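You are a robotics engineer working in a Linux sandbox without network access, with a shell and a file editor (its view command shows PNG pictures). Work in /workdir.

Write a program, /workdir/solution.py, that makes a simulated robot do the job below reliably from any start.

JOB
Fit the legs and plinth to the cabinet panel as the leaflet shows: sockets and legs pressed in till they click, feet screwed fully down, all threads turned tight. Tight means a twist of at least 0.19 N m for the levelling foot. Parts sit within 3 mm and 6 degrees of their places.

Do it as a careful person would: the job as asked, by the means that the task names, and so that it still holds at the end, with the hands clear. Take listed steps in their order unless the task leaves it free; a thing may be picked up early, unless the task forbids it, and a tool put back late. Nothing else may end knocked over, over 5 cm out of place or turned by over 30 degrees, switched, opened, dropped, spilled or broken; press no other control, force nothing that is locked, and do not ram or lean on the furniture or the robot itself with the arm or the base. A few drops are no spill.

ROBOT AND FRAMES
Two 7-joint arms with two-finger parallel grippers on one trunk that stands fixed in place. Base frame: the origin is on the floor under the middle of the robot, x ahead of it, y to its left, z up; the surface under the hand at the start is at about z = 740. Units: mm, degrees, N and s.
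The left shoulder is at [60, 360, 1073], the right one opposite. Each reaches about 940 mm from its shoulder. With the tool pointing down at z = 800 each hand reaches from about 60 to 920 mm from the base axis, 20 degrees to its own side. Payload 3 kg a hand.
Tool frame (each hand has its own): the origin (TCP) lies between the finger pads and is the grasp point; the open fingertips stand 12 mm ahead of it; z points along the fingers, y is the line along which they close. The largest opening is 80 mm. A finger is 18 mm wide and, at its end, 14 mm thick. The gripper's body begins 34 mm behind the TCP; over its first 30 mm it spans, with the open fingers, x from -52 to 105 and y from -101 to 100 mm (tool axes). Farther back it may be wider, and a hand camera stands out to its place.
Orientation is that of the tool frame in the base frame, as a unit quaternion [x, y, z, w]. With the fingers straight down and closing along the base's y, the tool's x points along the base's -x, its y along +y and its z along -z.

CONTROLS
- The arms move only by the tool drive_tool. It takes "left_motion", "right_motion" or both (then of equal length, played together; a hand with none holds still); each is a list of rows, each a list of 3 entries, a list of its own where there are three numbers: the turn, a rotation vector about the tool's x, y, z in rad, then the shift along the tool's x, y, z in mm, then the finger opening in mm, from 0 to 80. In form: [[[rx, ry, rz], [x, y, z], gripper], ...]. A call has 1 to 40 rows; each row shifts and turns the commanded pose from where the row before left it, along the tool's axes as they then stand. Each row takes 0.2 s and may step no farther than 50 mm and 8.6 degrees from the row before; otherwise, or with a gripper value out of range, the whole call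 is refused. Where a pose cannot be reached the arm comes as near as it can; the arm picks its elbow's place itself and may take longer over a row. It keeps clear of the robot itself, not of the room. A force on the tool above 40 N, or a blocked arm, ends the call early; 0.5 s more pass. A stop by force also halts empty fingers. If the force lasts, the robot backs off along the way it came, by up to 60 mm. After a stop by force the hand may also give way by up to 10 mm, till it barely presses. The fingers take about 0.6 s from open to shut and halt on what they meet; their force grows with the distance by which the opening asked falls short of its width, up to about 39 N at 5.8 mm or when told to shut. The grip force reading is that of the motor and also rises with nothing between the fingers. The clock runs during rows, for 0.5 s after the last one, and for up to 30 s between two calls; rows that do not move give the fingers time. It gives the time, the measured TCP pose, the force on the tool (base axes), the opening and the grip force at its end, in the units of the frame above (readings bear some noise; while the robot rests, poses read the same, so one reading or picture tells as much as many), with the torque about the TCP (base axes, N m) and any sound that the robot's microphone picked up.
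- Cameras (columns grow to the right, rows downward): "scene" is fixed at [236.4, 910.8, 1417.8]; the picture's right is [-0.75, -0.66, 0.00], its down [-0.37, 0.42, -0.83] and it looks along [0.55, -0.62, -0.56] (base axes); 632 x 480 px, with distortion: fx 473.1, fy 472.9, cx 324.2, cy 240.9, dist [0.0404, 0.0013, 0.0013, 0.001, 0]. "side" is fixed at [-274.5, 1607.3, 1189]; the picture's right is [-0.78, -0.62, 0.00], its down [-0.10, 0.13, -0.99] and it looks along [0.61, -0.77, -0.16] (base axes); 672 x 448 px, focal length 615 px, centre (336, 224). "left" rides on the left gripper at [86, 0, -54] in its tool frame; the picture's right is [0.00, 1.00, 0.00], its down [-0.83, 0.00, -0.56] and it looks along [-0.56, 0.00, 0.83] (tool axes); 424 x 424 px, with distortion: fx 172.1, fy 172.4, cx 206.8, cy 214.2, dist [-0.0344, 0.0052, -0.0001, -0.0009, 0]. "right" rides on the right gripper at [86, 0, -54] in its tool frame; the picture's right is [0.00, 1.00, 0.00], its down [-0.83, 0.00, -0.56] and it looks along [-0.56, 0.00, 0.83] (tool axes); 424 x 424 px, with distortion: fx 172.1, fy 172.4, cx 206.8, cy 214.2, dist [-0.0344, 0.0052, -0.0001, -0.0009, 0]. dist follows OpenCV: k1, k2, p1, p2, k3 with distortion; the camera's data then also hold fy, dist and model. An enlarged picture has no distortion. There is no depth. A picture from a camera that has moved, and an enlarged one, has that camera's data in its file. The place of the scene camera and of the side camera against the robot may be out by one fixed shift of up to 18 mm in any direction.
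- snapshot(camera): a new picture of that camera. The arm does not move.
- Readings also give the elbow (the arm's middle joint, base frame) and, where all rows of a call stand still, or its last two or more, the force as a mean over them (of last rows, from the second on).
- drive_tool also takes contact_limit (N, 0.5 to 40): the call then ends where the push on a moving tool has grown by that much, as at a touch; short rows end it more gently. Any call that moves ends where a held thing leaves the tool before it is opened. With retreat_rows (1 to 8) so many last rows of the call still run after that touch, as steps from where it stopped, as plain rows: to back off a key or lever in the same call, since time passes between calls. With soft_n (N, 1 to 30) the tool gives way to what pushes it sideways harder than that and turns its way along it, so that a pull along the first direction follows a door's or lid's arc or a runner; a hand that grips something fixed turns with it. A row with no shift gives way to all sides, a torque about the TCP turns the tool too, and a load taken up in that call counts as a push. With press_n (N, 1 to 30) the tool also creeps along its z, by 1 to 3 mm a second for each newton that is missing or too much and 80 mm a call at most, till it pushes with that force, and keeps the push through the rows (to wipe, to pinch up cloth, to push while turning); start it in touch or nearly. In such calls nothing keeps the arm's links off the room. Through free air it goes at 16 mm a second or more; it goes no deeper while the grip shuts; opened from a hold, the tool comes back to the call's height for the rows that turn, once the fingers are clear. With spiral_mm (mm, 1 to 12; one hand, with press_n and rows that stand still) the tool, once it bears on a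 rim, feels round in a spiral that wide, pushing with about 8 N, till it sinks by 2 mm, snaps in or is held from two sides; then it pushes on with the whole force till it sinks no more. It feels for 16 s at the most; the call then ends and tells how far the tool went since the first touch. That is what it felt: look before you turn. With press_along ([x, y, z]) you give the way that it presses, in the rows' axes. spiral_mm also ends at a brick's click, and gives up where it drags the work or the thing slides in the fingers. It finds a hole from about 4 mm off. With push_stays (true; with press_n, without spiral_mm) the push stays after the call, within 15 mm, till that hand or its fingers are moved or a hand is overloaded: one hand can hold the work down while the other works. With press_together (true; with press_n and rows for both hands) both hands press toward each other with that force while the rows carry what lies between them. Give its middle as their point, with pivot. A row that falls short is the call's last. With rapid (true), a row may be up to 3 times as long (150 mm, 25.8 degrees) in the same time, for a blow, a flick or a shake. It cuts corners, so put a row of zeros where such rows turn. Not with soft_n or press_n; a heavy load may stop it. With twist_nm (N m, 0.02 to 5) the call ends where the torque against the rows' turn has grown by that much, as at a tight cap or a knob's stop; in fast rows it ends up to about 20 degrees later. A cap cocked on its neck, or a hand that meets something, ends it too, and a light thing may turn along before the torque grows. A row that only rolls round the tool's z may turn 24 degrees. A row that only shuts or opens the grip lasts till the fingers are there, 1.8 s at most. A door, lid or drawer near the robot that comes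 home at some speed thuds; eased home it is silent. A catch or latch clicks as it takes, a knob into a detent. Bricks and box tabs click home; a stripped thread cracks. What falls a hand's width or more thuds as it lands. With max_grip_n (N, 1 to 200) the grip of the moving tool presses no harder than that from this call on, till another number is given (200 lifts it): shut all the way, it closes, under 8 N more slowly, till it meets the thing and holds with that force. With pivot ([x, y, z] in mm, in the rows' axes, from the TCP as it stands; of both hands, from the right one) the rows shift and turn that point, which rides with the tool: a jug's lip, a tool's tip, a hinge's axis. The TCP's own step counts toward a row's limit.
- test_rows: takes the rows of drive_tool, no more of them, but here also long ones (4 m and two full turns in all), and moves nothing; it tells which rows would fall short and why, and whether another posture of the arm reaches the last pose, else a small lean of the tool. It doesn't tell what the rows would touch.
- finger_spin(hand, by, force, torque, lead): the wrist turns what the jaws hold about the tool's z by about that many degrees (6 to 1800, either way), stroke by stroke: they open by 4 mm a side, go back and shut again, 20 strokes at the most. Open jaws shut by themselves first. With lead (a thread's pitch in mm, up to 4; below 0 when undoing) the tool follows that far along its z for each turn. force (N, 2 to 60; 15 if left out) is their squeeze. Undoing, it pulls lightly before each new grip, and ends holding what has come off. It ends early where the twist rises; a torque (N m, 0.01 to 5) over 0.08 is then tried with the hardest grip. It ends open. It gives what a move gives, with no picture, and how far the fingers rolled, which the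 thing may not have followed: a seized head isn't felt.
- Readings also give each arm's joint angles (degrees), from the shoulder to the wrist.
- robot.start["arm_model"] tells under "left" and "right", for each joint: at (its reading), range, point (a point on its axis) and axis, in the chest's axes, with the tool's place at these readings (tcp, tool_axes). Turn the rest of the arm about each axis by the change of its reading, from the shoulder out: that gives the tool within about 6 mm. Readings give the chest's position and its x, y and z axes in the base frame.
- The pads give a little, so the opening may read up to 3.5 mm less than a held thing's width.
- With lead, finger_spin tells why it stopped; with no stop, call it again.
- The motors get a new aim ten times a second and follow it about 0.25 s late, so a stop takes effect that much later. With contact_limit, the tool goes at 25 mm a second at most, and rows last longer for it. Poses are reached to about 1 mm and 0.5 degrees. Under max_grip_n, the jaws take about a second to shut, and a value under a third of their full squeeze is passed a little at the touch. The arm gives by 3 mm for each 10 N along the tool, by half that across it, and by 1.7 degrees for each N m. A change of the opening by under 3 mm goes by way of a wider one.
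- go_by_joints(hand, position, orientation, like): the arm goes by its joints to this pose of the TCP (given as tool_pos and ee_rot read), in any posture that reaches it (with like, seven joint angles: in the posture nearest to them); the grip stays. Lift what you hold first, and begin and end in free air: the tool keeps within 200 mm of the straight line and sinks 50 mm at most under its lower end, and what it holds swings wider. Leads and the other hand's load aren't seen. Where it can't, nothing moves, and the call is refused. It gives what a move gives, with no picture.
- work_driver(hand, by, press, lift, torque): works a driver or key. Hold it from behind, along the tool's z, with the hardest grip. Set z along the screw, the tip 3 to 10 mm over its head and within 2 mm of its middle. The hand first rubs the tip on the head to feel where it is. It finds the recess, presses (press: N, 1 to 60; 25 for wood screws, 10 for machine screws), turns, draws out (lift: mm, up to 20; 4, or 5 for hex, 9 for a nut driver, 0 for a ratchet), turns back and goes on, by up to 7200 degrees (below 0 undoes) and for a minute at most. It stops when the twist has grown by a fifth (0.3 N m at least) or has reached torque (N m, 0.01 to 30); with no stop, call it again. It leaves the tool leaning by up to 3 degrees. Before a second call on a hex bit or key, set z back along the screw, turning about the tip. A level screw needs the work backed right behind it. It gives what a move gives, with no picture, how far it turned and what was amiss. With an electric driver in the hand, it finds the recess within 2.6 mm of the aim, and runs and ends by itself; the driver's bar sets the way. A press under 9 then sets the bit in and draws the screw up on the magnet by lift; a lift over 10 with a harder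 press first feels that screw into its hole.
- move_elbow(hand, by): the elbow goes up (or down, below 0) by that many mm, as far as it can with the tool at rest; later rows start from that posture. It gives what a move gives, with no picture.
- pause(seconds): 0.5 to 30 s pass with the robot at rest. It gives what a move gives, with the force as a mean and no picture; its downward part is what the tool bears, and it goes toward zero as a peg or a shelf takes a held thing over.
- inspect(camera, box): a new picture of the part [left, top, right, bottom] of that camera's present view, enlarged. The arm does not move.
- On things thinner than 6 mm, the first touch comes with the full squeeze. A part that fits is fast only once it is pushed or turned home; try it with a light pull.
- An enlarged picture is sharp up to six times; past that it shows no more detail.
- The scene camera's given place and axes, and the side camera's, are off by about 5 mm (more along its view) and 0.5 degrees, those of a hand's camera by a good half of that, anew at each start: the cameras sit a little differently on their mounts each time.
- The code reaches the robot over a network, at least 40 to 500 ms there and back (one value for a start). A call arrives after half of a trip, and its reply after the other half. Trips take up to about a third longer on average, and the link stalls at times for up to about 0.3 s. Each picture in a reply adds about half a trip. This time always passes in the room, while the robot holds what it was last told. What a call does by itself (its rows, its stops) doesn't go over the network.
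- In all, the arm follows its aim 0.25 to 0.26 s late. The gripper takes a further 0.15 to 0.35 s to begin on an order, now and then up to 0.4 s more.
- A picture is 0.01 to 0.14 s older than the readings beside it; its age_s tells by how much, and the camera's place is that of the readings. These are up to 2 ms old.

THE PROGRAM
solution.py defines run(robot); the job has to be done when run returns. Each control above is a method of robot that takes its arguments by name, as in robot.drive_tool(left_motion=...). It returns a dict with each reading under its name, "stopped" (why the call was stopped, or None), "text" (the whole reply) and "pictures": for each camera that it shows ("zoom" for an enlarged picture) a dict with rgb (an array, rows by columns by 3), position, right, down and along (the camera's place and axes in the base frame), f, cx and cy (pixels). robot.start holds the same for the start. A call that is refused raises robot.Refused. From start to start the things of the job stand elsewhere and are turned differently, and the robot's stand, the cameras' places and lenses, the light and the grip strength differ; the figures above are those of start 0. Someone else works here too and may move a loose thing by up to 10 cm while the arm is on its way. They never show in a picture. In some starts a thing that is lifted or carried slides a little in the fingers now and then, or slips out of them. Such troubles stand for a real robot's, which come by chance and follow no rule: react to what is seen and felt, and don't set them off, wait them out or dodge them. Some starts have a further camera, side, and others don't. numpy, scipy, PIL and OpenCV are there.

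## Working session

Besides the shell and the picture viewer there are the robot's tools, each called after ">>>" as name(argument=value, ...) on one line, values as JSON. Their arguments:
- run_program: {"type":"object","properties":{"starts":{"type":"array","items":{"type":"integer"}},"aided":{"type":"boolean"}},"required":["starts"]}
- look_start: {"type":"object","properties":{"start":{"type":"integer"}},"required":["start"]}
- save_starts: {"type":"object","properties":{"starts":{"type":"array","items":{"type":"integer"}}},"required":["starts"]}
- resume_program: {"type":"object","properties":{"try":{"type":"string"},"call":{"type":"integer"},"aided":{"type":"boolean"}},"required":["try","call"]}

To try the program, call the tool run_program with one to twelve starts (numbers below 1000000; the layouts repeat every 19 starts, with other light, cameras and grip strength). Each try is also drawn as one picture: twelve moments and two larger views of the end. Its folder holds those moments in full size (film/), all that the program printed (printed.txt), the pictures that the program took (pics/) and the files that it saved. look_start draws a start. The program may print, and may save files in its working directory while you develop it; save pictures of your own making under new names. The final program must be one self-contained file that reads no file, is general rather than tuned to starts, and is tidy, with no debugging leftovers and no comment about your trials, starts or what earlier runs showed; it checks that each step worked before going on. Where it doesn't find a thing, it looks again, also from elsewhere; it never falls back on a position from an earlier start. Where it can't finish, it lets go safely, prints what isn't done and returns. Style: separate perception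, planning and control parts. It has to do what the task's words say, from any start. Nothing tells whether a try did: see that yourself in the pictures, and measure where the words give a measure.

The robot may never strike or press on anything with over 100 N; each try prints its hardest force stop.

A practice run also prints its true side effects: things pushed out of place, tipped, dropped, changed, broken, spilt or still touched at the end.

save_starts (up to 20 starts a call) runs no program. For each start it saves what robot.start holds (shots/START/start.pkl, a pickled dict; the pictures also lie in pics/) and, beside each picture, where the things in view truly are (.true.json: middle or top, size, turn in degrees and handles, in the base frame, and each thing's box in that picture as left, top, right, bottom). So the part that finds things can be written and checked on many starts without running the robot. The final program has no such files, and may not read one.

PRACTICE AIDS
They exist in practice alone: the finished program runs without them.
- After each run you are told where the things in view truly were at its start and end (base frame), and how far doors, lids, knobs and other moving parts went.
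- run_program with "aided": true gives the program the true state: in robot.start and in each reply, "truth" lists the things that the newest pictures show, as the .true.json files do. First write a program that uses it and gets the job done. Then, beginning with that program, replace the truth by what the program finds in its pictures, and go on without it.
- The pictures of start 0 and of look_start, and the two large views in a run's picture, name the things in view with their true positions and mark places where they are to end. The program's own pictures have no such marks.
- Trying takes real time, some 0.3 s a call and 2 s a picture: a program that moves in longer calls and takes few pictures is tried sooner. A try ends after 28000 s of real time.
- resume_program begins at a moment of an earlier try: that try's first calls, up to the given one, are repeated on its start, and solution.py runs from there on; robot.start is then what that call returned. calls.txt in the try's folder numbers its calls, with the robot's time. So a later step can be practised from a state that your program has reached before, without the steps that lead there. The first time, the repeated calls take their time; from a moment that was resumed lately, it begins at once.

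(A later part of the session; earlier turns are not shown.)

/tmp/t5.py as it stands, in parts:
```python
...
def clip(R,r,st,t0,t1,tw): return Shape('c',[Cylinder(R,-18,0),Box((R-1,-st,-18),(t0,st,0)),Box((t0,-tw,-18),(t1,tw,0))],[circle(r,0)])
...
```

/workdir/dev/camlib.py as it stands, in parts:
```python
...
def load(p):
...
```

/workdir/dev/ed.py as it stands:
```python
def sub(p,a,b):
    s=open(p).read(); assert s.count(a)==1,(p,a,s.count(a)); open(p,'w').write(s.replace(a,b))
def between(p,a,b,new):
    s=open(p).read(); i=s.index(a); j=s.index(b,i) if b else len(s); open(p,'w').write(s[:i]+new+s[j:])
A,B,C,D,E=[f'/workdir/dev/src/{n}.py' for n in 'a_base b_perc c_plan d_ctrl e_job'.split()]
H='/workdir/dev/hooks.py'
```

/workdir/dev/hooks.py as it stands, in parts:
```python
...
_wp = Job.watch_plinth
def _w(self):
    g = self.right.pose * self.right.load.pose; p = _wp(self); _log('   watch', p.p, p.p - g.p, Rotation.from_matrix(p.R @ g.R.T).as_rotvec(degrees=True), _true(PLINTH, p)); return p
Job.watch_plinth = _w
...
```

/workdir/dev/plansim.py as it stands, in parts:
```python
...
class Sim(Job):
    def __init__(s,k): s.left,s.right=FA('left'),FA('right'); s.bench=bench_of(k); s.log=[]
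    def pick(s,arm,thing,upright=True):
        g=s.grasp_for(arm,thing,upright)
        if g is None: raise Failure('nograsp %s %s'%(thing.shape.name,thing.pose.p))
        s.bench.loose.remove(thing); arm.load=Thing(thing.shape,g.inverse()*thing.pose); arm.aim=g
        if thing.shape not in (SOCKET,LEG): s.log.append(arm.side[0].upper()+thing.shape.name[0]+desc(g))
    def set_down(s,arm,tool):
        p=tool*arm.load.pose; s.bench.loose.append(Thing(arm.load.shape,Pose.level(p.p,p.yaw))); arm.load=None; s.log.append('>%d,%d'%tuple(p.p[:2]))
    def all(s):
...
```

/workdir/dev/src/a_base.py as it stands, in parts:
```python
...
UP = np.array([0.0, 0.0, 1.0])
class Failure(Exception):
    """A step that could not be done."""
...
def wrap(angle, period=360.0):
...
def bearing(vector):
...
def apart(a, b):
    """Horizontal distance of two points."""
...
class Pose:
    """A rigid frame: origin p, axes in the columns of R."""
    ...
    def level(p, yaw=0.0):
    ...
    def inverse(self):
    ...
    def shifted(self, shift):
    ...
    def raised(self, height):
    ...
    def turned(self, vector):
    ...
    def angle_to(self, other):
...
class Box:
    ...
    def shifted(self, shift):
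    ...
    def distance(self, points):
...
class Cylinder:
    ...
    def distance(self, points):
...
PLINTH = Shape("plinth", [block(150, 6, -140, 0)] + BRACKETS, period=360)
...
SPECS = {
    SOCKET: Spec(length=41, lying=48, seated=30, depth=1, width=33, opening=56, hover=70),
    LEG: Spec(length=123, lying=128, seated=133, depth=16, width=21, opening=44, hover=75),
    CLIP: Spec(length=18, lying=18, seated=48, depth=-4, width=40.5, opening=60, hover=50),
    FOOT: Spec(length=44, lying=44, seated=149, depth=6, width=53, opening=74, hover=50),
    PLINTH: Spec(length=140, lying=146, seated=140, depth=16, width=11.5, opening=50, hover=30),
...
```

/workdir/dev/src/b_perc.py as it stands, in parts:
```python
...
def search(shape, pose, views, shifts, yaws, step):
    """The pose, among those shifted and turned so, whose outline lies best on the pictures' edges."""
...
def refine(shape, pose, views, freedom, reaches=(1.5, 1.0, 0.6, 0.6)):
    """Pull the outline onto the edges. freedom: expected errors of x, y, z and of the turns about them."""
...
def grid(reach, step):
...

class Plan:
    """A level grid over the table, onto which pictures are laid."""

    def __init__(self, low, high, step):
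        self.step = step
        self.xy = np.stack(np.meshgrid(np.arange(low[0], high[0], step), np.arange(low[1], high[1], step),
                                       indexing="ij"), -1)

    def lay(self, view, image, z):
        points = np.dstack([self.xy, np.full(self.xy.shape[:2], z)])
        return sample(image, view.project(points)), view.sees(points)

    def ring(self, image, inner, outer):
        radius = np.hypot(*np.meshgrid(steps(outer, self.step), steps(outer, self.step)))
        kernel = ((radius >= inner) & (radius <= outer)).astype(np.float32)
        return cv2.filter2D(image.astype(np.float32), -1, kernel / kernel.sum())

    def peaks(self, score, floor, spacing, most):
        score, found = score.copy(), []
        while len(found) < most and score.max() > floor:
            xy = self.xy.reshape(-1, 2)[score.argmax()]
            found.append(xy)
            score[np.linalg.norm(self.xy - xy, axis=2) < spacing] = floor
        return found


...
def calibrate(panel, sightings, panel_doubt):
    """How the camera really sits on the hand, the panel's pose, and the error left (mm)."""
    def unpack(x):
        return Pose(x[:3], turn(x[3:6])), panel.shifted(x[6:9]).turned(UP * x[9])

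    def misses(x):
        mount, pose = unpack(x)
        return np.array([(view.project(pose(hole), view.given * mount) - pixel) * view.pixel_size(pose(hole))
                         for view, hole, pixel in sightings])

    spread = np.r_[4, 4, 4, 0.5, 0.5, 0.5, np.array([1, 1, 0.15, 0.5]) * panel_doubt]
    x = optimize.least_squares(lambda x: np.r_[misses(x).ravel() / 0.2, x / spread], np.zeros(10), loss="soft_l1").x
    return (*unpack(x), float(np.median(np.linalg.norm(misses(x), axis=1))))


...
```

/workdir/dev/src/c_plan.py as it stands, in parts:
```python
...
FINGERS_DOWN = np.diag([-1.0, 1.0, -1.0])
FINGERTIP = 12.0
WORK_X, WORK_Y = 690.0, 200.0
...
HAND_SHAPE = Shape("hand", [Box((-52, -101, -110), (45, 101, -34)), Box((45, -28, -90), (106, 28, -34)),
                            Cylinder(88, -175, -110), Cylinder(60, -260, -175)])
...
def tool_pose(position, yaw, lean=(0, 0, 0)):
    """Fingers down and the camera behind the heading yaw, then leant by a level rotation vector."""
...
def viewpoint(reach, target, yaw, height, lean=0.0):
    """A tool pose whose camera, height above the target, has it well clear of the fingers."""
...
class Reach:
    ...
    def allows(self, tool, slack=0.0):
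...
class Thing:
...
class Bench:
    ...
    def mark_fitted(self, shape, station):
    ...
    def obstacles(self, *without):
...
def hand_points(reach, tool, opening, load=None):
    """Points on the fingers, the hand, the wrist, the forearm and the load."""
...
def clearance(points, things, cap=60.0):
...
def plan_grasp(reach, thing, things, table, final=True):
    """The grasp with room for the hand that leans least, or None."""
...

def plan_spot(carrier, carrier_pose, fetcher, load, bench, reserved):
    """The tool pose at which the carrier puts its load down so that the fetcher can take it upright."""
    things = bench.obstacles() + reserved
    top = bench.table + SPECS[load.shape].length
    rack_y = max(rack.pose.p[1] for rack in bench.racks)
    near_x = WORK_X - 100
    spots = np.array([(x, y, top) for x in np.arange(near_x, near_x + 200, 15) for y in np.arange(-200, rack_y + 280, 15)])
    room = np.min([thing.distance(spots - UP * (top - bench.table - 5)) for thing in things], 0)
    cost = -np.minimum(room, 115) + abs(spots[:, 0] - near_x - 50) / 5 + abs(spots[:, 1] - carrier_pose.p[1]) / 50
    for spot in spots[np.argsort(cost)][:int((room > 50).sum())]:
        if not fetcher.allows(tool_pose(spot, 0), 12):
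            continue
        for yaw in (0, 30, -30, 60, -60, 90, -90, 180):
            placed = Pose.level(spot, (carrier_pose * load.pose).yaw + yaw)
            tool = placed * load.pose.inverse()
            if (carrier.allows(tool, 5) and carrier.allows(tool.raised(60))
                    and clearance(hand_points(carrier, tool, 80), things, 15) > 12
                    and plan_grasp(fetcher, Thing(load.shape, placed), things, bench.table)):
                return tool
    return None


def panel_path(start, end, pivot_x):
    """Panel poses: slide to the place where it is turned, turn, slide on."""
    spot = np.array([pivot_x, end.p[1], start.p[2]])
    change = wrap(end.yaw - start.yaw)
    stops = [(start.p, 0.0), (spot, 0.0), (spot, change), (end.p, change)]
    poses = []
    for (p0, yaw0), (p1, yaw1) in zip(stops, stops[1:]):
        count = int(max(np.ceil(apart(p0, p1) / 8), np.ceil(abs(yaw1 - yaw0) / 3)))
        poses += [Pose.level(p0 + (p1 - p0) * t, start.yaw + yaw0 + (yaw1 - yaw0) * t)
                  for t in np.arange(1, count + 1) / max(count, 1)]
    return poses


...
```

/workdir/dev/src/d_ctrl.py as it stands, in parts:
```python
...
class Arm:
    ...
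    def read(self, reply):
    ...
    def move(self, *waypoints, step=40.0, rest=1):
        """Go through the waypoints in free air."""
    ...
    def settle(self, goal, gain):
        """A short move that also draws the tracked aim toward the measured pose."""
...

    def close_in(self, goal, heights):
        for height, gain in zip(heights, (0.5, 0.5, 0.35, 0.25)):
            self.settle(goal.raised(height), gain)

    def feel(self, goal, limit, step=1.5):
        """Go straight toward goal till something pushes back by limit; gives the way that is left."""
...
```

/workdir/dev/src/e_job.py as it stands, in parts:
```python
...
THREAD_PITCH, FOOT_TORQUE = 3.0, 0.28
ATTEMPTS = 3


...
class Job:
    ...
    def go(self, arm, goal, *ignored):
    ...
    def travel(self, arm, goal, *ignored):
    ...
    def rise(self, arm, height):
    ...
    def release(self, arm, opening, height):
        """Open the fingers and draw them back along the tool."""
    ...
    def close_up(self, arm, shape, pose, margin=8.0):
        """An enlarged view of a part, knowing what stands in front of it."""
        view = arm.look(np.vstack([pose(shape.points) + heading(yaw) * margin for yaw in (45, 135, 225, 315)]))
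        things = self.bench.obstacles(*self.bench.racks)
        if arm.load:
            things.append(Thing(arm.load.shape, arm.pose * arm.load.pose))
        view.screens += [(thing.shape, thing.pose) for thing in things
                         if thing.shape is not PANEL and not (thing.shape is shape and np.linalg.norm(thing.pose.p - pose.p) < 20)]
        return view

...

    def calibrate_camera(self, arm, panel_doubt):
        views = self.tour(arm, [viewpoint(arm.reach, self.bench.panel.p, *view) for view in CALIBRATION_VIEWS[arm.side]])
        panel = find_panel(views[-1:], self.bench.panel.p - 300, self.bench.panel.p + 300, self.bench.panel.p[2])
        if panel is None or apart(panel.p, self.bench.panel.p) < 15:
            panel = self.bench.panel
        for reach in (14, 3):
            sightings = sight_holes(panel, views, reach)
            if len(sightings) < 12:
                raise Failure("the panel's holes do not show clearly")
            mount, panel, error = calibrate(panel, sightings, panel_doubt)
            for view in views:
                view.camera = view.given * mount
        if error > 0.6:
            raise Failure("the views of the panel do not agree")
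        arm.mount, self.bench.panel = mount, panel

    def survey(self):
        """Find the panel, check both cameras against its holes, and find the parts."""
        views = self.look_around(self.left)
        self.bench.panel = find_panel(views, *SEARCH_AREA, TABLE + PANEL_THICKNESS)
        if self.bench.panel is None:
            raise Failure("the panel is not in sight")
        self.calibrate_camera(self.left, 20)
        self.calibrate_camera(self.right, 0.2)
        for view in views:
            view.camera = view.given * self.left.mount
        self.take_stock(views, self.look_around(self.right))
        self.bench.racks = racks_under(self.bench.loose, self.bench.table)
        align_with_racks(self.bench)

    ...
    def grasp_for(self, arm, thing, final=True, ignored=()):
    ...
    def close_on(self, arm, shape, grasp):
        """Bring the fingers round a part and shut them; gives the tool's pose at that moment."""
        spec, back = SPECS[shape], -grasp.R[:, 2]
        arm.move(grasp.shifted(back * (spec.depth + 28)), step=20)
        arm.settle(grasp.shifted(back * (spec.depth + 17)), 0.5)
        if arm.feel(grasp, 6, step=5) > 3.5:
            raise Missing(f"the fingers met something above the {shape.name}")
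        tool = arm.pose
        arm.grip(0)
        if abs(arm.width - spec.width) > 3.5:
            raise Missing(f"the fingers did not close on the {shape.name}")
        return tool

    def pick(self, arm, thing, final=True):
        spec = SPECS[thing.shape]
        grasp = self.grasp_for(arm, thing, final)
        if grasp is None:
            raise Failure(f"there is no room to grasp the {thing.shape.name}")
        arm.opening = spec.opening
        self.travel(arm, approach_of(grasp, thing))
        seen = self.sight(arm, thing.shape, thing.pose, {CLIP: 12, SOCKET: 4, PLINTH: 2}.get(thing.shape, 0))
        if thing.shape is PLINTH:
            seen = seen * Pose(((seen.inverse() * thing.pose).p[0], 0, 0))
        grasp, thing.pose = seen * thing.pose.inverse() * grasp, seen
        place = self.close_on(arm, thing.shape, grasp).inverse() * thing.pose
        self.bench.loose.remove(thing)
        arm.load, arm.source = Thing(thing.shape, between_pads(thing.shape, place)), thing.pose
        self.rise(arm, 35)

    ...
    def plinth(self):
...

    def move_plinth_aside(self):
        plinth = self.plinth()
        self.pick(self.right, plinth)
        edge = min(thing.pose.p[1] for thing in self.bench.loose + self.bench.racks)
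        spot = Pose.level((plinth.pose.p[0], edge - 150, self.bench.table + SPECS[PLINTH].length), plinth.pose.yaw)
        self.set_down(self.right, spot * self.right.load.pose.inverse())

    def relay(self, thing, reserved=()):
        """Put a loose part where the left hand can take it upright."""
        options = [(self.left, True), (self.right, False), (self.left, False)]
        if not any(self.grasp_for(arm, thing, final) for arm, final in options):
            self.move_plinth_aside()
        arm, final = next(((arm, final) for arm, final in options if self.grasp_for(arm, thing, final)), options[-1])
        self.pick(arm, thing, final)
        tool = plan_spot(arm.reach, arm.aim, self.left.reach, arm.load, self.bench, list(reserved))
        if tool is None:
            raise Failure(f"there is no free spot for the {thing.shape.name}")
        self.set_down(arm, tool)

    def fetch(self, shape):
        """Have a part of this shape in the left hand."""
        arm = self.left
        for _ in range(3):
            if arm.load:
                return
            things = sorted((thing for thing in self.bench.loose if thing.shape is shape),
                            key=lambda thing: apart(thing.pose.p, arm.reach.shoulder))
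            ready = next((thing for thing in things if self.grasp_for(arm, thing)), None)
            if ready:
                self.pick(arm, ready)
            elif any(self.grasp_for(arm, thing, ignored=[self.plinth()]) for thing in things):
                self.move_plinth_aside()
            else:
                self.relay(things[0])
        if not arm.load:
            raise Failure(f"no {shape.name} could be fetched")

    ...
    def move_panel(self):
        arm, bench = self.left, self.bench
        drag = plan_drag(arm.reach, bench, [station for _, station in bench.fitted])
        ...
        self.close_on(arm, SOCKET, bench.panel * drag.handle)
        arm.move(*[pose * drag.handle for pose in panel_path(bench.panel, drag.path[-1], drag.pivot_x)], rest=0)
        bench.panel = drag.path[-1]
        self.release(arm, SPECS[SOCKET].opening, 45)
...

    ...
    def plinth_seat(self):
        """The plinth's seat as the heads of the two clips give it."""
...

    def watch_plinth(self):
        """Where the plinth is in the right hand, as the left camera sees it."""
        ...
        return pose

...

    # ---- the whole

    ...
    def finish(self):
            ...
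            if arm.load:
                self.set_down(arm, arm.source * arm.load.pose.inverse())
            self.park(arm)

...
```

```bash
cd /workdir && python - <<'E'
exec(open('dev/ed.py').read())
sub(A,"seated=133, depth=16","seated=133, depth=12")
sub(A,"lying=48, seated=30,","lying=48, seated=30.2,")
sub(A,"seated=149,","seated=149.5,")
sub(B,"np.array([1, 1, 0.15, 0.5]) * panel_doubt]","panel_doubt, panel_doubt, 0.1, panel_doubt / 2]")
sub(C,"FINGERTIP = 12.0","FINGERTIP = 12.1")
sub(E,'''        self.calibrate_camera(self.left, 20)
''','''        self.touch_panel()
        self.calibrate_camera(self.left, 20)
''')
sub(E,'''    def calibrate_camera(''','''    def touch_panel(self):
        """Take the panel's height by touch."""
        arm, panel = self.left, self.bench.panel
        tool = tool_pose(panel.p + UP * FINGERTIP, 0)
        arm.opening = 0.0
        self.travel(arm, tool.raised(40))
        arm.move(tool.raised(12))
        if arm.feel(tool.raised(-12), 5) < 2:
            raise Failure("the panel is not under the fingers")
        self.bench.panel = panel.raised(arm.pose.p[2] - tool.p[2])
        self.rise(arm, 20)
        arm.opening = 80.0

    def calibrate_camera(''')
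between(E,'    def relay(self','    def fetch(self','''    def put_back(self, arm):
        self.set_down(arm, arm.source * arm.load.pose.inverse())

    def plan_relay(self, thing, reserved):
        """The arm that can take the part and the level pose at which it can leave it, or None."""
        for arm, final in ((self.left, True), (self.right, False), (self.left, False)):
            grasp = self.grasp_for(arm, thing, final)
            spot = grasp and plan_spot(arm.reach, grasp, self.left.reach, thing, self.bench, reserved)
            if spot:
                return arm, final, spot
        return None

    def relay(self, thing, reserved=()):
        """Put a loose part where the left hand can take it upright."""
        plan = self.plan_relay(thing, reserved)
        if plan is None and not self.plinth_is_aside():
            self.move_plinth_aside()
            plan = self.plan_relay(thing, reserved)
        if plan is None:
            raise Failure(f"the {thing.shape.name} cannot be brought within reach")
        arm, final, spot = plan
        self.pick(arm, thing, final)
        self.set_down(arm, spot * arm.load.pose.inverse())

''')
sub(E,'''    def move_plinth_aside(self):''','''    def plinth_is_aside(self):
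        return apart(self.plinth().pose.p, self.bench.racks[-1].pose.p) > 110

    def move_plinth_aside(self):''')
sub(E,'''        for _ in range(3):
            if arm.load:
                return
''','''        if arm.load and arm.load.shape is not shape:
            self.put_back(arm)
        for _ in range(3):
            if arm.load:
                return
''')
sub(E,'''        spec = SPECS[thing.shape]
        grasp = self.grasp_for''','''        if arm.load:
            self.put_back(arm)
        spec = SPECS[thing.shape]
        grasp = self.grasp_for''')
sub(E,"                self.set_down(arm, arm.source * arm.load.pose.inverse())\n            self.park","                self.put_back(arm)\n            self.park")
between(C,'def plan_spot','def panel_path','''def plan_spot(carrier, grasp, fetcher, thing, bench, reserved):
    """A pose on the table, off the reserved space, where the carrier can leave the thing for the fetcher."""
    things = bench.obstacles(thing)
    top = bench.table + SPECS[thing.shape].length
    rack_y = max(rack.pose.p[1] for rack in bench.racks)
    near_x = WORK_X - 100
    spots = np.array([(x, y, top) for x in np.arange(near_x, near_x + 200, 15) for y in np.arange(-330, rack_y + 280, 15)])
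    room = np.min([other.distance(spots - UP * (top - bench.table - 5)) for other in [*things, *reserved]], 0)
    cost = -np.minimum(room, 115) + abs(spots[:, 0] - near_x - 50) / 5 + abs(spots[:, 1] - grasp.p[1]) / 50
    for spot in spots[np.argsort(cost + 1000 * (room <= 50))][:int((room > 50).sum())]:
        if not fetcher.allows(tool_pose(spot, 0), 12):
            continue
        for yaw in (0, 30, -30, 60, -60, 90, -90, 180):
            placed = Pose.level(spot, thing.pose.yaw + yaw)
            tool = placed * thing.pose.inverse() * grasp
            if (carrier.allows(tool, 5) and carrier.allows(tool.raised(60))
                    and clearance(hand_points(carrier, tool, 80), things, 15) > 12
                    and plan_grasp(fetcher, Thing(thing.shape, placed), things, bench.table)):
                return placed
    return None


''')
sub(E,'''        arm.move(*[pose * drag.handle for pose in panel_path(bench.panel, drag.path[-1], drag.pivot_x)], rest=0)
''','''        path = panel_path(bench.panel, drag.path[-1], drag.pivot_x)
        twist = np.clip(wrap(path[-1].yaw - bench.panel.yaw) / 4, -PAD_TWIST, PAD_TWIST)
        arm.move(*[(pose * drag.handle).turned(UP * twist) for pose in path], rest=0)
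''')
sub(E,"ATTEMPTS = 3\n","PAD_TWIST = 3.0\nATTEMPTS = 3\n")
sub(E,"        arm.settle(grasp.shifted(back * (spec.depth + 17)), 0.5)\n","        arm.home_in(grasp.shifted(back * (spec.depth + 17)), 1.8)\n")
sub(D,'''    def close_in(self''','''    def home_in(self, goal, tolerance):
        for _ in range(3):
            self.settle(goal, 0.6)
            if np.linalg.norm(self.pose.p - goal.p) < tolerance:
                return

    def close_in(self''')
between(E,'    def watch_plinth','    # ---- the whole','''    def watch_plinth(self, guess):
        """The plinth's pose as the left camera sees it from across the panel."""
        view = self.close_up(self.left, PLINTH, guess)
        view.screens.append((HAND_SHAPE, self.right.pose))
        pose, quality = locate_board(guess, view)
        if quality < 0.3:
            raise Failure("the plinth does not show where it should be")
        if self.right.load:
            self.right.load.pose = self.right.pose.inverse() * pose
        return pose

    def fit_plinth(self):
        """Bring the plinth down beside the feet, lay it against the clips' heads, and slide it down on them."""
        arm = self.right
        seat = self.plinth_seat()
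        along, inward = seat.R[:, 0], seat.R[:, 1]
        if not arm.load:
            self.pick(arm, self.plinth())
        self.travel(arm, seat.shifted(-inward * 35).raised(30) * arm.load.pose.inverse())
        self.go(self.left, viewpoint(self.left.reach, seat.p - UP * 70, bearing(-inward), 240, 30))
        self.watch_plinth(arm.pose * arm.load.pose)
        for nudge in (0, 1.3, -1.3):
            for gap, gain in ((15, 0.5), (9, 0.5), (5, 0.35)):
                arm.settle(seat.shifted(-inward * gap).raised(30) * arm.load.pose.inverse(), gain)
            self.watch_plinth(arm.pose * arm.load.pose)
            tool = seat.shifted(along * nudge + inward) * arm.load.pose.inverse()
            arm.settle(tool.raised(28), 0)
            arm.feel(tool.raised(-2), 6)
            if is_seated(self.watch_plinth(arm.pose * arm.load.pose), seat):
                arm.move(Pose(arm.pose.p - inward * 0.5, arm.aim.R))
                self.release(arm, 30, 50)
                self.bench.mark_fitted(PLINTH, 0)
                return
            arm.move(tool.raised(32), step=5)
        arm.move(tool.shifted(-inward * 35).raised(32), step=10)
        raise Failure("the plinth did not slide onto the clips")

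''')
sub(B,'class Plan:','''def locate_board(guess, view):
    """Pose and quality of the plinth, which may have slid or swung in its own plane."""
    shifts = grid(8, 1)[:, [0, 2, 1]] @ guess.R.T
    pose, _ = search(PLINTH, guess, [view], shifts, (0,), 1.0)
    return refine(PLINTH, pose, [view], (3, 0, 3, 0, 3, 0), (4, 2.5, 1.5, 1, 1))


def is_seated(pose, seat):
    return np.linalg.norm(pose.p - seat.p) < 3 and pose.angle_to(seat) < 1.5


class Plan:''')
sub(H,"def _w(self):\n    g = self.right.pose * self.right.load.pose; p = _wp(self);","def _w(self, g):\n    p = _wp(self, g);")
sub('/workdir/dev/plansim.py',"    def set_down(s,arm,tool):","    def set_down(s,arm,tool):\n        assert arm.reach.allows(tool)")
sub('/workdir/dev/plansim.py',"    def pick(s,arm,thing,upright=True):","    def pick(s,arm,thing,upright=True):\n        arm.source=thing.pose")
E
time python dev/plansim.py; python dev/build.py
```

```text
0 Lc-91/0 Rp-0/0 >732,-360 Lc-93/0 Lf-32/0 Rf19/0 >635,-60 Lf-36/0 Rf22/17 >635,-45 Lf-35/0 Rf17/0 >635,-60 Lf-36/0 Rp-0/0 P-0/0 8
1 Lf-26/0 >635,690 Lc-70/0 Rp-0/0 >732,-360 Lc-101/0 Lf30/0 Lf-31/0 Rf24/11 >635,-45 Lf-35/0 Rf17/35 >635,-60 Lf-36/0 Rp-0/0 P-0/0 8
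2 Lc-56/0 Rp-0/0 >732,-360 Lc-101/0 Lf-46/0 Rf20/0 >635,-60 Lf-36/0 Rf24/0 >635,-45 Lf-35/0 Rf17/23 >635,-60 Lf-36/0 Rp-0/0 P-0/0 8
3 Lf-42/5 >635,690 Lc-70/0 Rp-0/0 >732,-360 Lc-82/0 Lf30/0 Lf-30/0 Lf-35/0 Rf15/17 >635,-60 Lf-36/0 Rp-0/0 P-0/0 7
4 Lc-47/0 Lc-54/0 Lf-46/0 Lf-81/0 Rf40/0 >635,-45 Lf-35/0 Rf120/48 >635,-60 Lf-36/0 Rp-0/0 P-0/0 14
5 Lf-25/0 >635,690 Lc-127/0 Rp-0/0 >732,-360 Lc-42/0 Lf30/0 Lf-30/0 Rf20/0 >635,-60 Lf-36/0 Rf15/29 >635,-60 Lf-36/0 Rp-0/0 P-0/0 8
6 Lc-128/0 >635,690 Lc-128/0 Lc-100/0 Lf-31/0 Rf-70/23 >635,-60 Lf-36/0 Rf39/0 >635,-45 Lf-35/0 Rf171/48 >635,-45 Lf-35/0 Rp-0/0 P-0/0 13
7 Lc-79/0 Rp-0/0 >732,-360 Lc-144/0 Lf-47/0 Lf-38/0 Rf53/17 >635,-45 Lf-35/0 Rf18/11 >635,-60 Lf-36/0 Rp-0/0 P-0/0 5
8 Lf-57/0 >635,690 Lc-50/0 Lc-88/0 Lf30/0 Lf-47/0 Rp-0/0 >732,-360 Lf-38/0 Rf39/5 >635,-45 Lf-35/0 Rp-0/0 P-0/0 7
9 Lc-53/0 Lc-71/0 Lf-30/0 Rf-70/29 >635,-60 Lf-36/0 Rf40/5 >635,-45 Lf-35/0 Rf-172/48 >635,-45 Lf-35/0 Rp-0/0 P-0/0 12
10 Lf-58/0 >635,690 Lc-65/0 Rp-0/0 >732,-360 Lc-97/0 Lf30/0 Rf39/0 >620,-45 Lf-36/0 Rf19/0 >635,-60 Lf-36/0 Rf21/29 >635,-45 Lf-35/0 Rp-0/0 P-0/0 9
11 Lc-65/0 Rp-0/0 >732,-360 Lc-51/0 Lf-47/0 Lf-38/0 Rf24/5 >635,-45 Lf-35/0 Rf15/17 >635,-60 Lf-36/0 Rp-0/0 P-0/0 6
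12 Lc-90/0 >635,690 Rf-169/29 >620,-105 Lc-93/0 Lc-90/0 Lf-70/0 Lf-30/0 Rf-70/17 >635,-60 Lf-36/0 Rf-10/29 >635,-60 Lf-36/0 Rp-0/0 P-0/0 11
13 Lc-84/0 Rp-0/0 >732,-360 Lc-78/0 Lf-30/0 Rf20/0 >635,-60 Lf-36/0 Rf-156/41 >635,-45 Lf-35/0 Rf16/0 >635,-60 Lf-36/0 Rp-0/0 P-0/0 8
14 Lc-115/0 Rp-0/0 >732,-360 Lc-47/0 Lf-47/0 Rf20/0 >635,-60 Lf-36/0 Rf38/11 >635,-45 Lf-35/0 Rf17/0 >635,-60 Lf-36/0 Rp-0/0 P-0/0 8
15 Lc-54/0 Rp-0/0 >732,-360 Lc-120/0 Lf-32/0 Lf-36/0 Rf24/5 >635,-45 Lf-35/0 Rf19/35 >635,-60 Lf-36/0 Rp-0/0 P-0/0 6
16 Lc-87/0 Rp-0/0 >732,-360 Lc-77/0 Lf-46/0 Rf20/0 >635,-60 Lf-36/0 Rf172/41 >635,-45 Lf-35/0 Rf16/11 >635,-60 Lf-36/0 Rp-0/0 P-0/0 8
17 Lc-104/0 Rp-0/0 >732,-360 Rc70/0 >590,-105 Lc-150/0 Lf-32/0 Lf-39/0 Rf8/17 >635,-45 Lf-35/0 Rf16/23 >635,-60 Lf-36/0 Rp-0/0 P-0/0 10
18 Lc-116/0 Rp-0/0 >732,-360 Lc-98/0 Lf-61/0 Lf-37/0 Rf24/11 >635,-45 Lf-35/0 Rf18/0 >635,-60 Lf-36/0 Rp-0/0 P-0/0 6
real	2m48.035s
user	2m44.181s
sys	0m0.468s
```

>>> run_program(starts=[1,4,6,9,12,17], aided=true)

```text
start 1: the program ran to its end; ended at 934 s after 414 calls; force stops 0; side effects: none; picture: runs/017_start1/film.png
truly, at the start (base frame, mm): cabinet bottom panel middle [797.0, 197.0, 749.0], turned -83.0 degrees; plinth clip middle [588.0, -37.0, 749.0], turned -70.0 degrees; plinth clip middle [590.0, -133.0, 749.0], turned -101.0 degrees; cabinet plinth middle [732.0, -207.0, 816.0], turned -90.0 degrees; leg socket middle [611.0, 430.0, 767.0], turned -90.0 degrees; leg tube middle [613.0, 530.0, 806.0], turned -90.0 degrees; levelling foot middle [594.0, 101.0, 762.0], turned -82.0 degrees; leg socket middle [695.0, 430.0, 767.0], turned -90.0 degrees; leg tube middle [689.0, 530.0, 806.0], turned -90.0 degrees; levelling foot middle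 [687.0, -21.0, 762.0], turned -90.0 degrees; leg socket middle [779.0, 430.0, 767.0], turned -90.0 degrees; leg tube middle [765.0, 530.0, 806.0], turned -90.0 degrees; levelling foot middle [816.0, -23.0, 762.0], turned -88.0 degrees; leg socket middle [863.0, 430.0, 767.0], turned -90.0 degrees; leg tube middle [841.0, 530.0, 806.0], turned -90.0 degrees; levelling foot middle [898.0, -105.0, 762.0], turned -127.0 degrees
truly, at the end (base frame, mm): cabinet bottom panel middle [691.0, 198.0, 749.0], turned 179.0 degrees; plinth clip middle [795.0, 127.0, 797.0], turned -91.0 degrees; plinth clip middle [585.0, 130.0, 797.0], turned -90.0 degrees; cabinet plinth middle [732.0, -358.0, 810.0], turned -90.0 degrees; leg socket middle [586.0, 279.0, 768.0], turned -1.0 degrees; leg tube middle [795.0, 135.0, 830.0], turned -91.0 degrees; levelling foot middle [795.0, 135.0, 886.0], turned -105.0 degrees; leg socket middle [797.0, 277.0, 768.0], turned 179.0 degrees; leg tube middle [797.0, 277.0, 830.0], turned -90.0 degrees; levelling foot middle [797.0, 278.0, 886.0], turned -55.0 degrees; leg socket middle [795.0, 135.0, 768.0], turned 179.0 degrees; leg tube middle [585.0, 138.0, 830.0], turned -91.0 degrees; levelling foot middle [772.0, -104.0, 762.0], turned 111.0 degrees; leg socket middle [585.0, 138.0, 768.0], turned 179.0 degrees; leg tube middle [587.0, 279.0, 830.0], turned -91.0 degrees; levelling foot middle [898.0, -105.0, 762.0], turned -127.0 degrees
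foot 4: the foot slipped out of the fingers
foot 4: the foot is not where it was expected
foot 4: the foot is not where it was expected
y", line 1210, in sight
    raise Missing(f"the {shape.name} is not where it was expected")
<run_path>.Missing: the foot is not where it was expected

start 4: the program ran to its end; ended at 1206 s after 476 calls; force stops 0; side effects: none; picture: runs/017_start4/film.png
truly, at the start (base frame, mm): cabinet bottom panel middle [738.0, 176.0, 749.0], turned -89.0 degrees; plinth clip middle [577.0, -4.0, 749.0], turned -87.0 degrees; plinth clip middle [610.0, -89.0, 749.0], turned -74.0 degrees; cabinet plinth middle [732.0, -207.0, 816.0], turned -90.0 degrees; leg socket middle [611.0, 430.0, 767.0], turned -90.0 degrees; leg tube middle [613.0, 530.0, 806.0], turned -90.0 degrees; levelling foot middle [685.0, -23.0, 762.0], turned -92.0 degrees; leg socket middle [695.0, 430.0, 767.0], turned -90.0 degrees; leg tube middle [689.0, 530.0, 806.0], turned -90.0 degrees; levelling foot middle [688.0, -98.0, 762.0], turned -79.0 degrees; leg socket middle [779.0, 430.0, 767.0], turned -90.0 degrees; leg tube middle [765.0, 530.0, 806.0], turned -90.0 degrees; levelling foot middle [770.0, -30.0, 762.0], turned -86.0 degrees; leg socket middle [863.0, 430.0, 767.0], turned -90.0 degrees; leg tube middle [841.0, 530.0, 806.0], turned -90.0 degrees; levelling foot middle [835.0, -146.0, 762.0], turned -70.0 degrees
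truly, at the end (base frame, mm): cabinet bottom panel middle [694.0, 200.0, 749.0], turned -179.0 degrees; plinth clip middle [800.0, 132.0, 797.0], turned -89.0 degrees; plinth clip middle [591.0, 129.0, 797.0], turned -89.0 degrees; cabinet plinth middle [696.0, 98.0, 828.0], turned -89.0 degrees; leg socket middle [588.0, 279.0, 768.0], turned 1.0 degrees; leg tube middle [801.0, 140.0, 830.0], turned -89.0 degrees; levelling foot middle [800.0, 140.0, 885.0], turned -38.0 degrees; leg socket middle [799.0, 282.0, 768.0], turned -179.0 degrees; leg tube middle [799.0, 282.0, 830.0], turned -89.0 degrees; levelling foot middle [800.0, 282.0, 886.0], turned -1.0 degrees; leg socket middle [801.0, 140.0, 768.0], turned -179.0 degrees; leg tube middle [591.0, 137.0, 830.0], turned -89.0 degrees; levelling foot middle [590.0, 137.0, 885.0], turned -62.0 degrees; leg socket middle [591.0, 137.0, 768.0], turned -179.0 degrees; leg tube middle [588.0, 279.0, 830.0], turned -89.0 degrees; levelling foot middle [588.0, 279.0, 886.0], turned -89.0 degrees
foot 4: the foot is not where it was expected

start 6: the program ran to its end; ended at 1200 s after 471 calls; force stops 0; side effects: none; picture: runs/017_start6/film.png
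truly, at the start (base frame, mm): cabinet bottom panel middle [805.0, 175.0, 749.0], turned -89.0 degrees; plinth clip middle [600.0, 77.0, 749.0], turned -128.0 degrees; plinth clip middle [598.0, -38.0, 749.0], turned -100.0 degrees; cabinet plinth middle [732.0, -207.0, 816.0], turned -90.0 degrees; leg socket middle [611.0, 430.0, 767.0], turned -90.0 degrees; leg tube middle [613.0, 530.0, 806.0], turned -90.0 degrees; levelling foot middle [697.0, -29.0, 762.0], turned -107.0 degrees; leg socket middle [695.0, 430.0, 767.0], turned -90.0 degrees; leg tube middle [689.0, 530.0, 806.0], turned -90.0 degrees; levelling foot middle [710.0, -126.0, 762.0], turned -91.0 degrees; leg socket middle [779.0, 430.0, 767.0], turned -90.0 degrees; leg tube middle [765.0, 530.0, 806.0], turned -90.0 degrees; levelling foot middle [780.0, -34.0, 762.0], turned -101.0 degrees; leg socket middle [863.0, 430.0, 767.0], turned -90.0 degrees; leg tube middle [841.0, 530.0, 806.0], turned -90.0 degrees; levelling foot middle [891.0, -44.0, 762.0], turned -71.0 degrees
truly, at the end (base frame, mm): cabinet bottom panel middle [687.0, 195.0, 749.0], turned 178.0 degrees; plinth clip middle [790.0, 121.0, 797.0], turned -91.0 degrees; plinth clip middle [580.0, 130.0, 797.0], turned -91.0 degrees; cabinet plinth middle [685.0, 93.0, 828.0], turned -92.0 degrees; leg socket middle [586.0, 280.0, 768.0], turned -2.0 degrees; leg tube middle [790.0, 129.0, 830.0], turned -92.0 degrees; levelling foot middle [790.0, 129.0, 885.0], turned -75.0 degrees; leg socket middle [796.0, 271.0, 768.0], turned 178.0 degrees; leg tube middle [796.0, 271.0, 830.0], turned -92.0 degrees; levelling foot middle [796.0, 271.0, 886.0], turned -61.0 degrees; leg socket middle [790.0, 129.0, 768.0], turned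 178.0 degrees; leg tube middle [580.0, 137.0, 830.0], turned -92.0 degrees; levelling foot middle [580.0, 137.0, 886.0], turned -69.0 degrees; leg socket middle [580.0, 138.0, 768.0], turned 178.0 degrees; leg tube middle [585.0, 280.0, 830.0], turned -92.0 degrees; levelling foot middle [585.0, 280.0, 885.0], turned -36.0 degrees
foot 1: the foot is not where it was expected

start 9: the program ran to its end; ended at 265 s after 115 calls; force stops 0; side effects: unit socket0 is still touched; picture: runs/017_start9/film.png
truly, at the start (base frame, mm): cabinet bottom panel middle [717.0, 208.0, 749.0], turned -101.0 degrees; plinth clip middle [634.0, -14.0, 749.0], turned -93.0 degrees; plinth clip middle [616.0, -117.0, 749.0], turned -91.0 degrees; cabinet plinth middle [732.0, -207.0, 816.0], turned -90.0 degrees; leg socket middle [611.0, 430.0, 767.0], turned -90.0 degrees; leg tube middle [613.0, 530.0, 806.0], turned -90.0 degrees; levelling foot middle [718.0, -20.0, 762.0], turned -92.0 degrees; leg socket middle [695.0, 430.0, 767.0], turned -90.0 degrees; leg tube middle [689.0, 530.0, 806.0], turned -90.0 degrees; levelling foot middle [696.0, -131.0, 762.0], turned -105.0 degrees; leg socket middle [779.0, 430.0, 767.0], turned -90.0 degrees; leg tube middle [765.0, 530.0, 806.0], turned -90.0 degrees; levelling foot middle [792.0, -14.0, 762.0], turned -84.0 degrees; leg socket middle [863.0, 430.0, 767.0], turned -90.0 degrees; leg tube middle [841.0, 530.0, 806.0], turned -90.0 degrees; levelling foot middle [887.0, -17.0, 762.0], turned -94.0 degrees
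truly, at the end (base frame, mm): cabinet bottom panel middle [717.0, 208.0, 749.0], turned -101.0 degrees; plinth clip middle [634.0, -14.0, 749.0], turned -93.0 degrees; plinth clip middle [616.0, -117.0, 749.0], turned -91.0 degrees; cabinet plinth middle [732.0, -207.0, 816.0], turned -90.0 degrees; leg socket middle [430.0, 564.0, 1051.0], turned -180.0 degrees; leg tube middle [613.0, 530.0, 806.0], turned -90.0 degrees; levelling foot middle [718.0, -20.0, 762.0], turned -92.0 degrees; leg socket middle [695.0, 430.0, 767.0], turned -90.0 degrees; leg tube middle [689.0, 530.0, 806.0], turned -90.0 degrees; levelling foot middle [696.0, -131.0, 762.0], turned -105.0 degrees; leg socket middle [779.0, 430.0, 767.0], turned -90.0 degrees; leg tube middle [765.0, 530.0, 806.0], turned -90.0 degrees; levelling foot middle [792.0, -14.0, 762.0], turned -84.0 degrees; leg socket middle [863.0, 430.0, 767.0], turned -90.0 degrees; leg tube middle [841.0, 530.0, 806.0], turned -90.0 degrees; levelling foot middle [887.0, -17.0, 762.0], turned -94.0 degrees
the first socket: the socket did not go in
the first socket: only 2 of 4 parts 'leg' are in sight
the first socket: only 2 of 4 parts 'leg' are in sight
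e_stock
    raise Failure(f"only {len(poses)} of {count} parts '{shape.name}' are in sight")
<run_path>.Failure: only 2 of 4 parts 'leg' are in sight

start 12: the program ran to its end; ended at 250 s after 107 calls; force stops 1, the hardest at 40 N; side effects: none; picture: runs/017_start12/film.png
truly, at the start (base frame, mm): cabinet bottom panel middle [795.0, 231.0, 749.0], turned -90.0 degrees; plinth clip middle [604.0, 92.0, 749.0], turned -90.0 degrees; plinth clip middle [606.0, -17.0, 749.0], turned -93.0 degrees; cabinet plinth middle [732.0, -207.0, 816.0], turned -90.0 degrees; leg socket middle [611.0, 430.0, 767.0], turned -90.0 degrees; leg tube middle [613.0, 530.0, 806.0], turned -90.0 degrees; levelling foot middle [705.0, -19.0, 762.0], turned -91.0 degrees; leg socket middle [695.0, 430.0, 767.0], turned -90.0 degrees; leg tube middle [689.0, 530.0, 806.0], turned -90.0 degrees; levelling foot middle [713.0, -123.0, 762.0], turned -111.0 degrees; leg socket middle [779.0, 430.0, 767.0], turned -90.0 degrees; leg tube middle [765.0, 530.0, 806.0], turned -90.0 degrees; levelling foot middle [842.0, 23.0, 762.0], turned -93.0 degrees; leg socket middle [863.0, 430.0, 767.0], turned -90.0 degrees; leg tube middle [841.0, 530.0, 806.0], turned -90.0 degrees; levelling foot middle [873.0, -63.0, 762.0], turned -86.0 degrees
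truly, at the end (base frame, mm): cabinet bottom panel middle [782.0, 196.0, 749.0], turned -169.0 degrees; plinth clip middle [636.0, 682.0, 749.0], turned -84.0 degrees; plinth clip middle [606.0, -17.0, 749.0], turned -93.0 degrees; cabinet plinth middle [732.0, -207.0, 816.0], turned -90.0 degrees; leg socket middle [665.0, 255.0, 768.0], turned 10.0 degrees; leg tube middle [613.0, 530.0, 806.0], turned -90.0 degrees; levelling foot middle [705.0, -19.0, 762.0], turned -91.0 degrees; leg socket middle [695.0, 430.0, 767.0], turned -90.0 degrees; leg tube middle [689.0, 530.0, 806.0], turned -90.0 degrees; levelling foot middle [713.0, -123.0, 762.0], turned -111.0 degrees; leg socket middle [779.0, 430.0, 767.0], turned -90.0 degrees; leg tube middle [765.0, 530.0, 806.0], turned -90.0 degrees; levelling foot middle [620.0, -103.0, 762.0], turned -153.0 degrees; leg socket middle [863.0, 430.0, 767.0], turned -90.0 degrees; leg tube middle [841.0, 530.0, 806.0], turned -90.0 degrees; levelling foot middle [873.0, -63.0, 762.0], turned -86.0 degrees
moving the panel: the left arm did not get through
moving the panel: the panel is not where it was left
moving the panel: the panel is not where it was left
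on.py", line 1204, in find_panel_again
    raise Failure("the panel is not where it was left")
<run_path>.Failure: the panel is not where it was left

start 17: the program ran to its end; ended at 1167 s after 471 calls; force stops 0; side effects: none; picture: runs/017_start17/film.png
truly, at the start (base frame, mm): cabinet bottom panel middle [762.0, 203.0, 749.0], turned -107.0 degrees; plinth clip middle [746.0, -109.0, 749.0], turned -90.0 degrees; plinth clip middle [593.0, -96.0, 749.0], turned -104.0 degrees; cabinet plinth middle [732.0, -207.0, 816.0], turned -90.0 degrees; leg socket middle [611.0, 430.0, 767.0], turned -90.0 degrees; leg tube middle [613.0, 530.0, 806.0], turned -90.0 degrees; levelling foot middle [680.0, -20.0, 762.0], turned -89.0 degrees; leg socket middle [695.0, 430.0, 767.0], turned -90.0 degrees; leg tube middle [689.0, 530.0, 806.0], turned -90.0 degrees; levelling foot middle [678.0, -142.0, 762.0], turned -96.0 degrees; leg socket middle [779.0, 430.0, 767.0], turned -90.0 degrees; leg tube middle [765.0, 530.0, 806.0], turned -90.0 degrees; levelling foot middle [833.0, -30.0, 762.0], turned -101.0 degrees; leg socket middle [863.0, 430.0, 767.0], turned -90.0 degrees; leg tube middle [841.0, 530.0, 806.0], turned -90.0 degrees; levelling foot middle [877.0, -125.0, 762.0], turned -85.0 degrees
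truly, at the end (base frame, mm): cabinet bottom panel middle [694.0, 192.0, 749.0], turned 175.0 degrees; plinth clip middle [583.0, 132.0, 797.0], turned -95.0 degrees; plinth clip middle [792.0, 113.0, 797.0], turned -95.0 degrees; cabinet plinth middle [685.0, 90.0, 828.0], turned -95.0 degrees; leg socket middle [583.0, 140.0, 768.0], turned 175.0 degrees; leg tube middle [793.0, 121.0, 830.0], turned -96.0 degrees; levelling foot middle [793.0, 121.0, 886.0], turned -57.0 degrees; leg socket middle [806.0, 262.0, 768.0], turned 175.0 degrees; leg tube middle [806.0, 262.0, 830.0], turned -96.0 degrees; levelling foot middle [805.0, 262.0, 885.0], turned -51.0 degrees; leg socket middle [597.0, 282.0, 768.0], turned 175.0 degrees; leg tube middle [583.0, 140.0, 830.0], turned -96.0 degrees; levelling foot middle [583.0, 140.0, 885.0], turned -53.0 degrees; leg socket middle [793.0, 121.0, 768.0], turned 175.0 degrees; leg tube middle [597.0, 282.0, 830.0], turned -96.0 degrees; levelling foot middle [597.0, 282.0, 886.0], turned -37.0 degrees
```

```bash
cd /workdir; ls; wc -l dev/src/*.py dev/*.py; ls runs | tail -20
```

```text
dev
pics
runs
shots
solution.py
start0
  253 dev/src/a_base.py
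  352 dev/src/b_perc.py
  331 dev/src/c_plan.py
  122 dev/src/d_ctrl.py
  489 dev/src/e_job.py
   16 dev/build.py
   34 dev/camlib.py
   17 dev/dims.py
   29 dev/e1.py
    6 dev/ed.py
  103 dev/hooks.py
   15 dev/mont.py
   27 dev/off.py
   30 dev/plansim.py
   24 dev/showfits.py
   32 dev/t9.py
   85 dev/x0.py
   13 dev/x1.py
 1978 total
011_start15
011_start17
011_start2
011_start4
011_start5
011_start6
011_start8
012_start0
013_start0
014_start0
015_start3
015_start7
016_start3
016_start7
017_start1
017_start12
017_start17
017_start4
017_start6
017_start9
```

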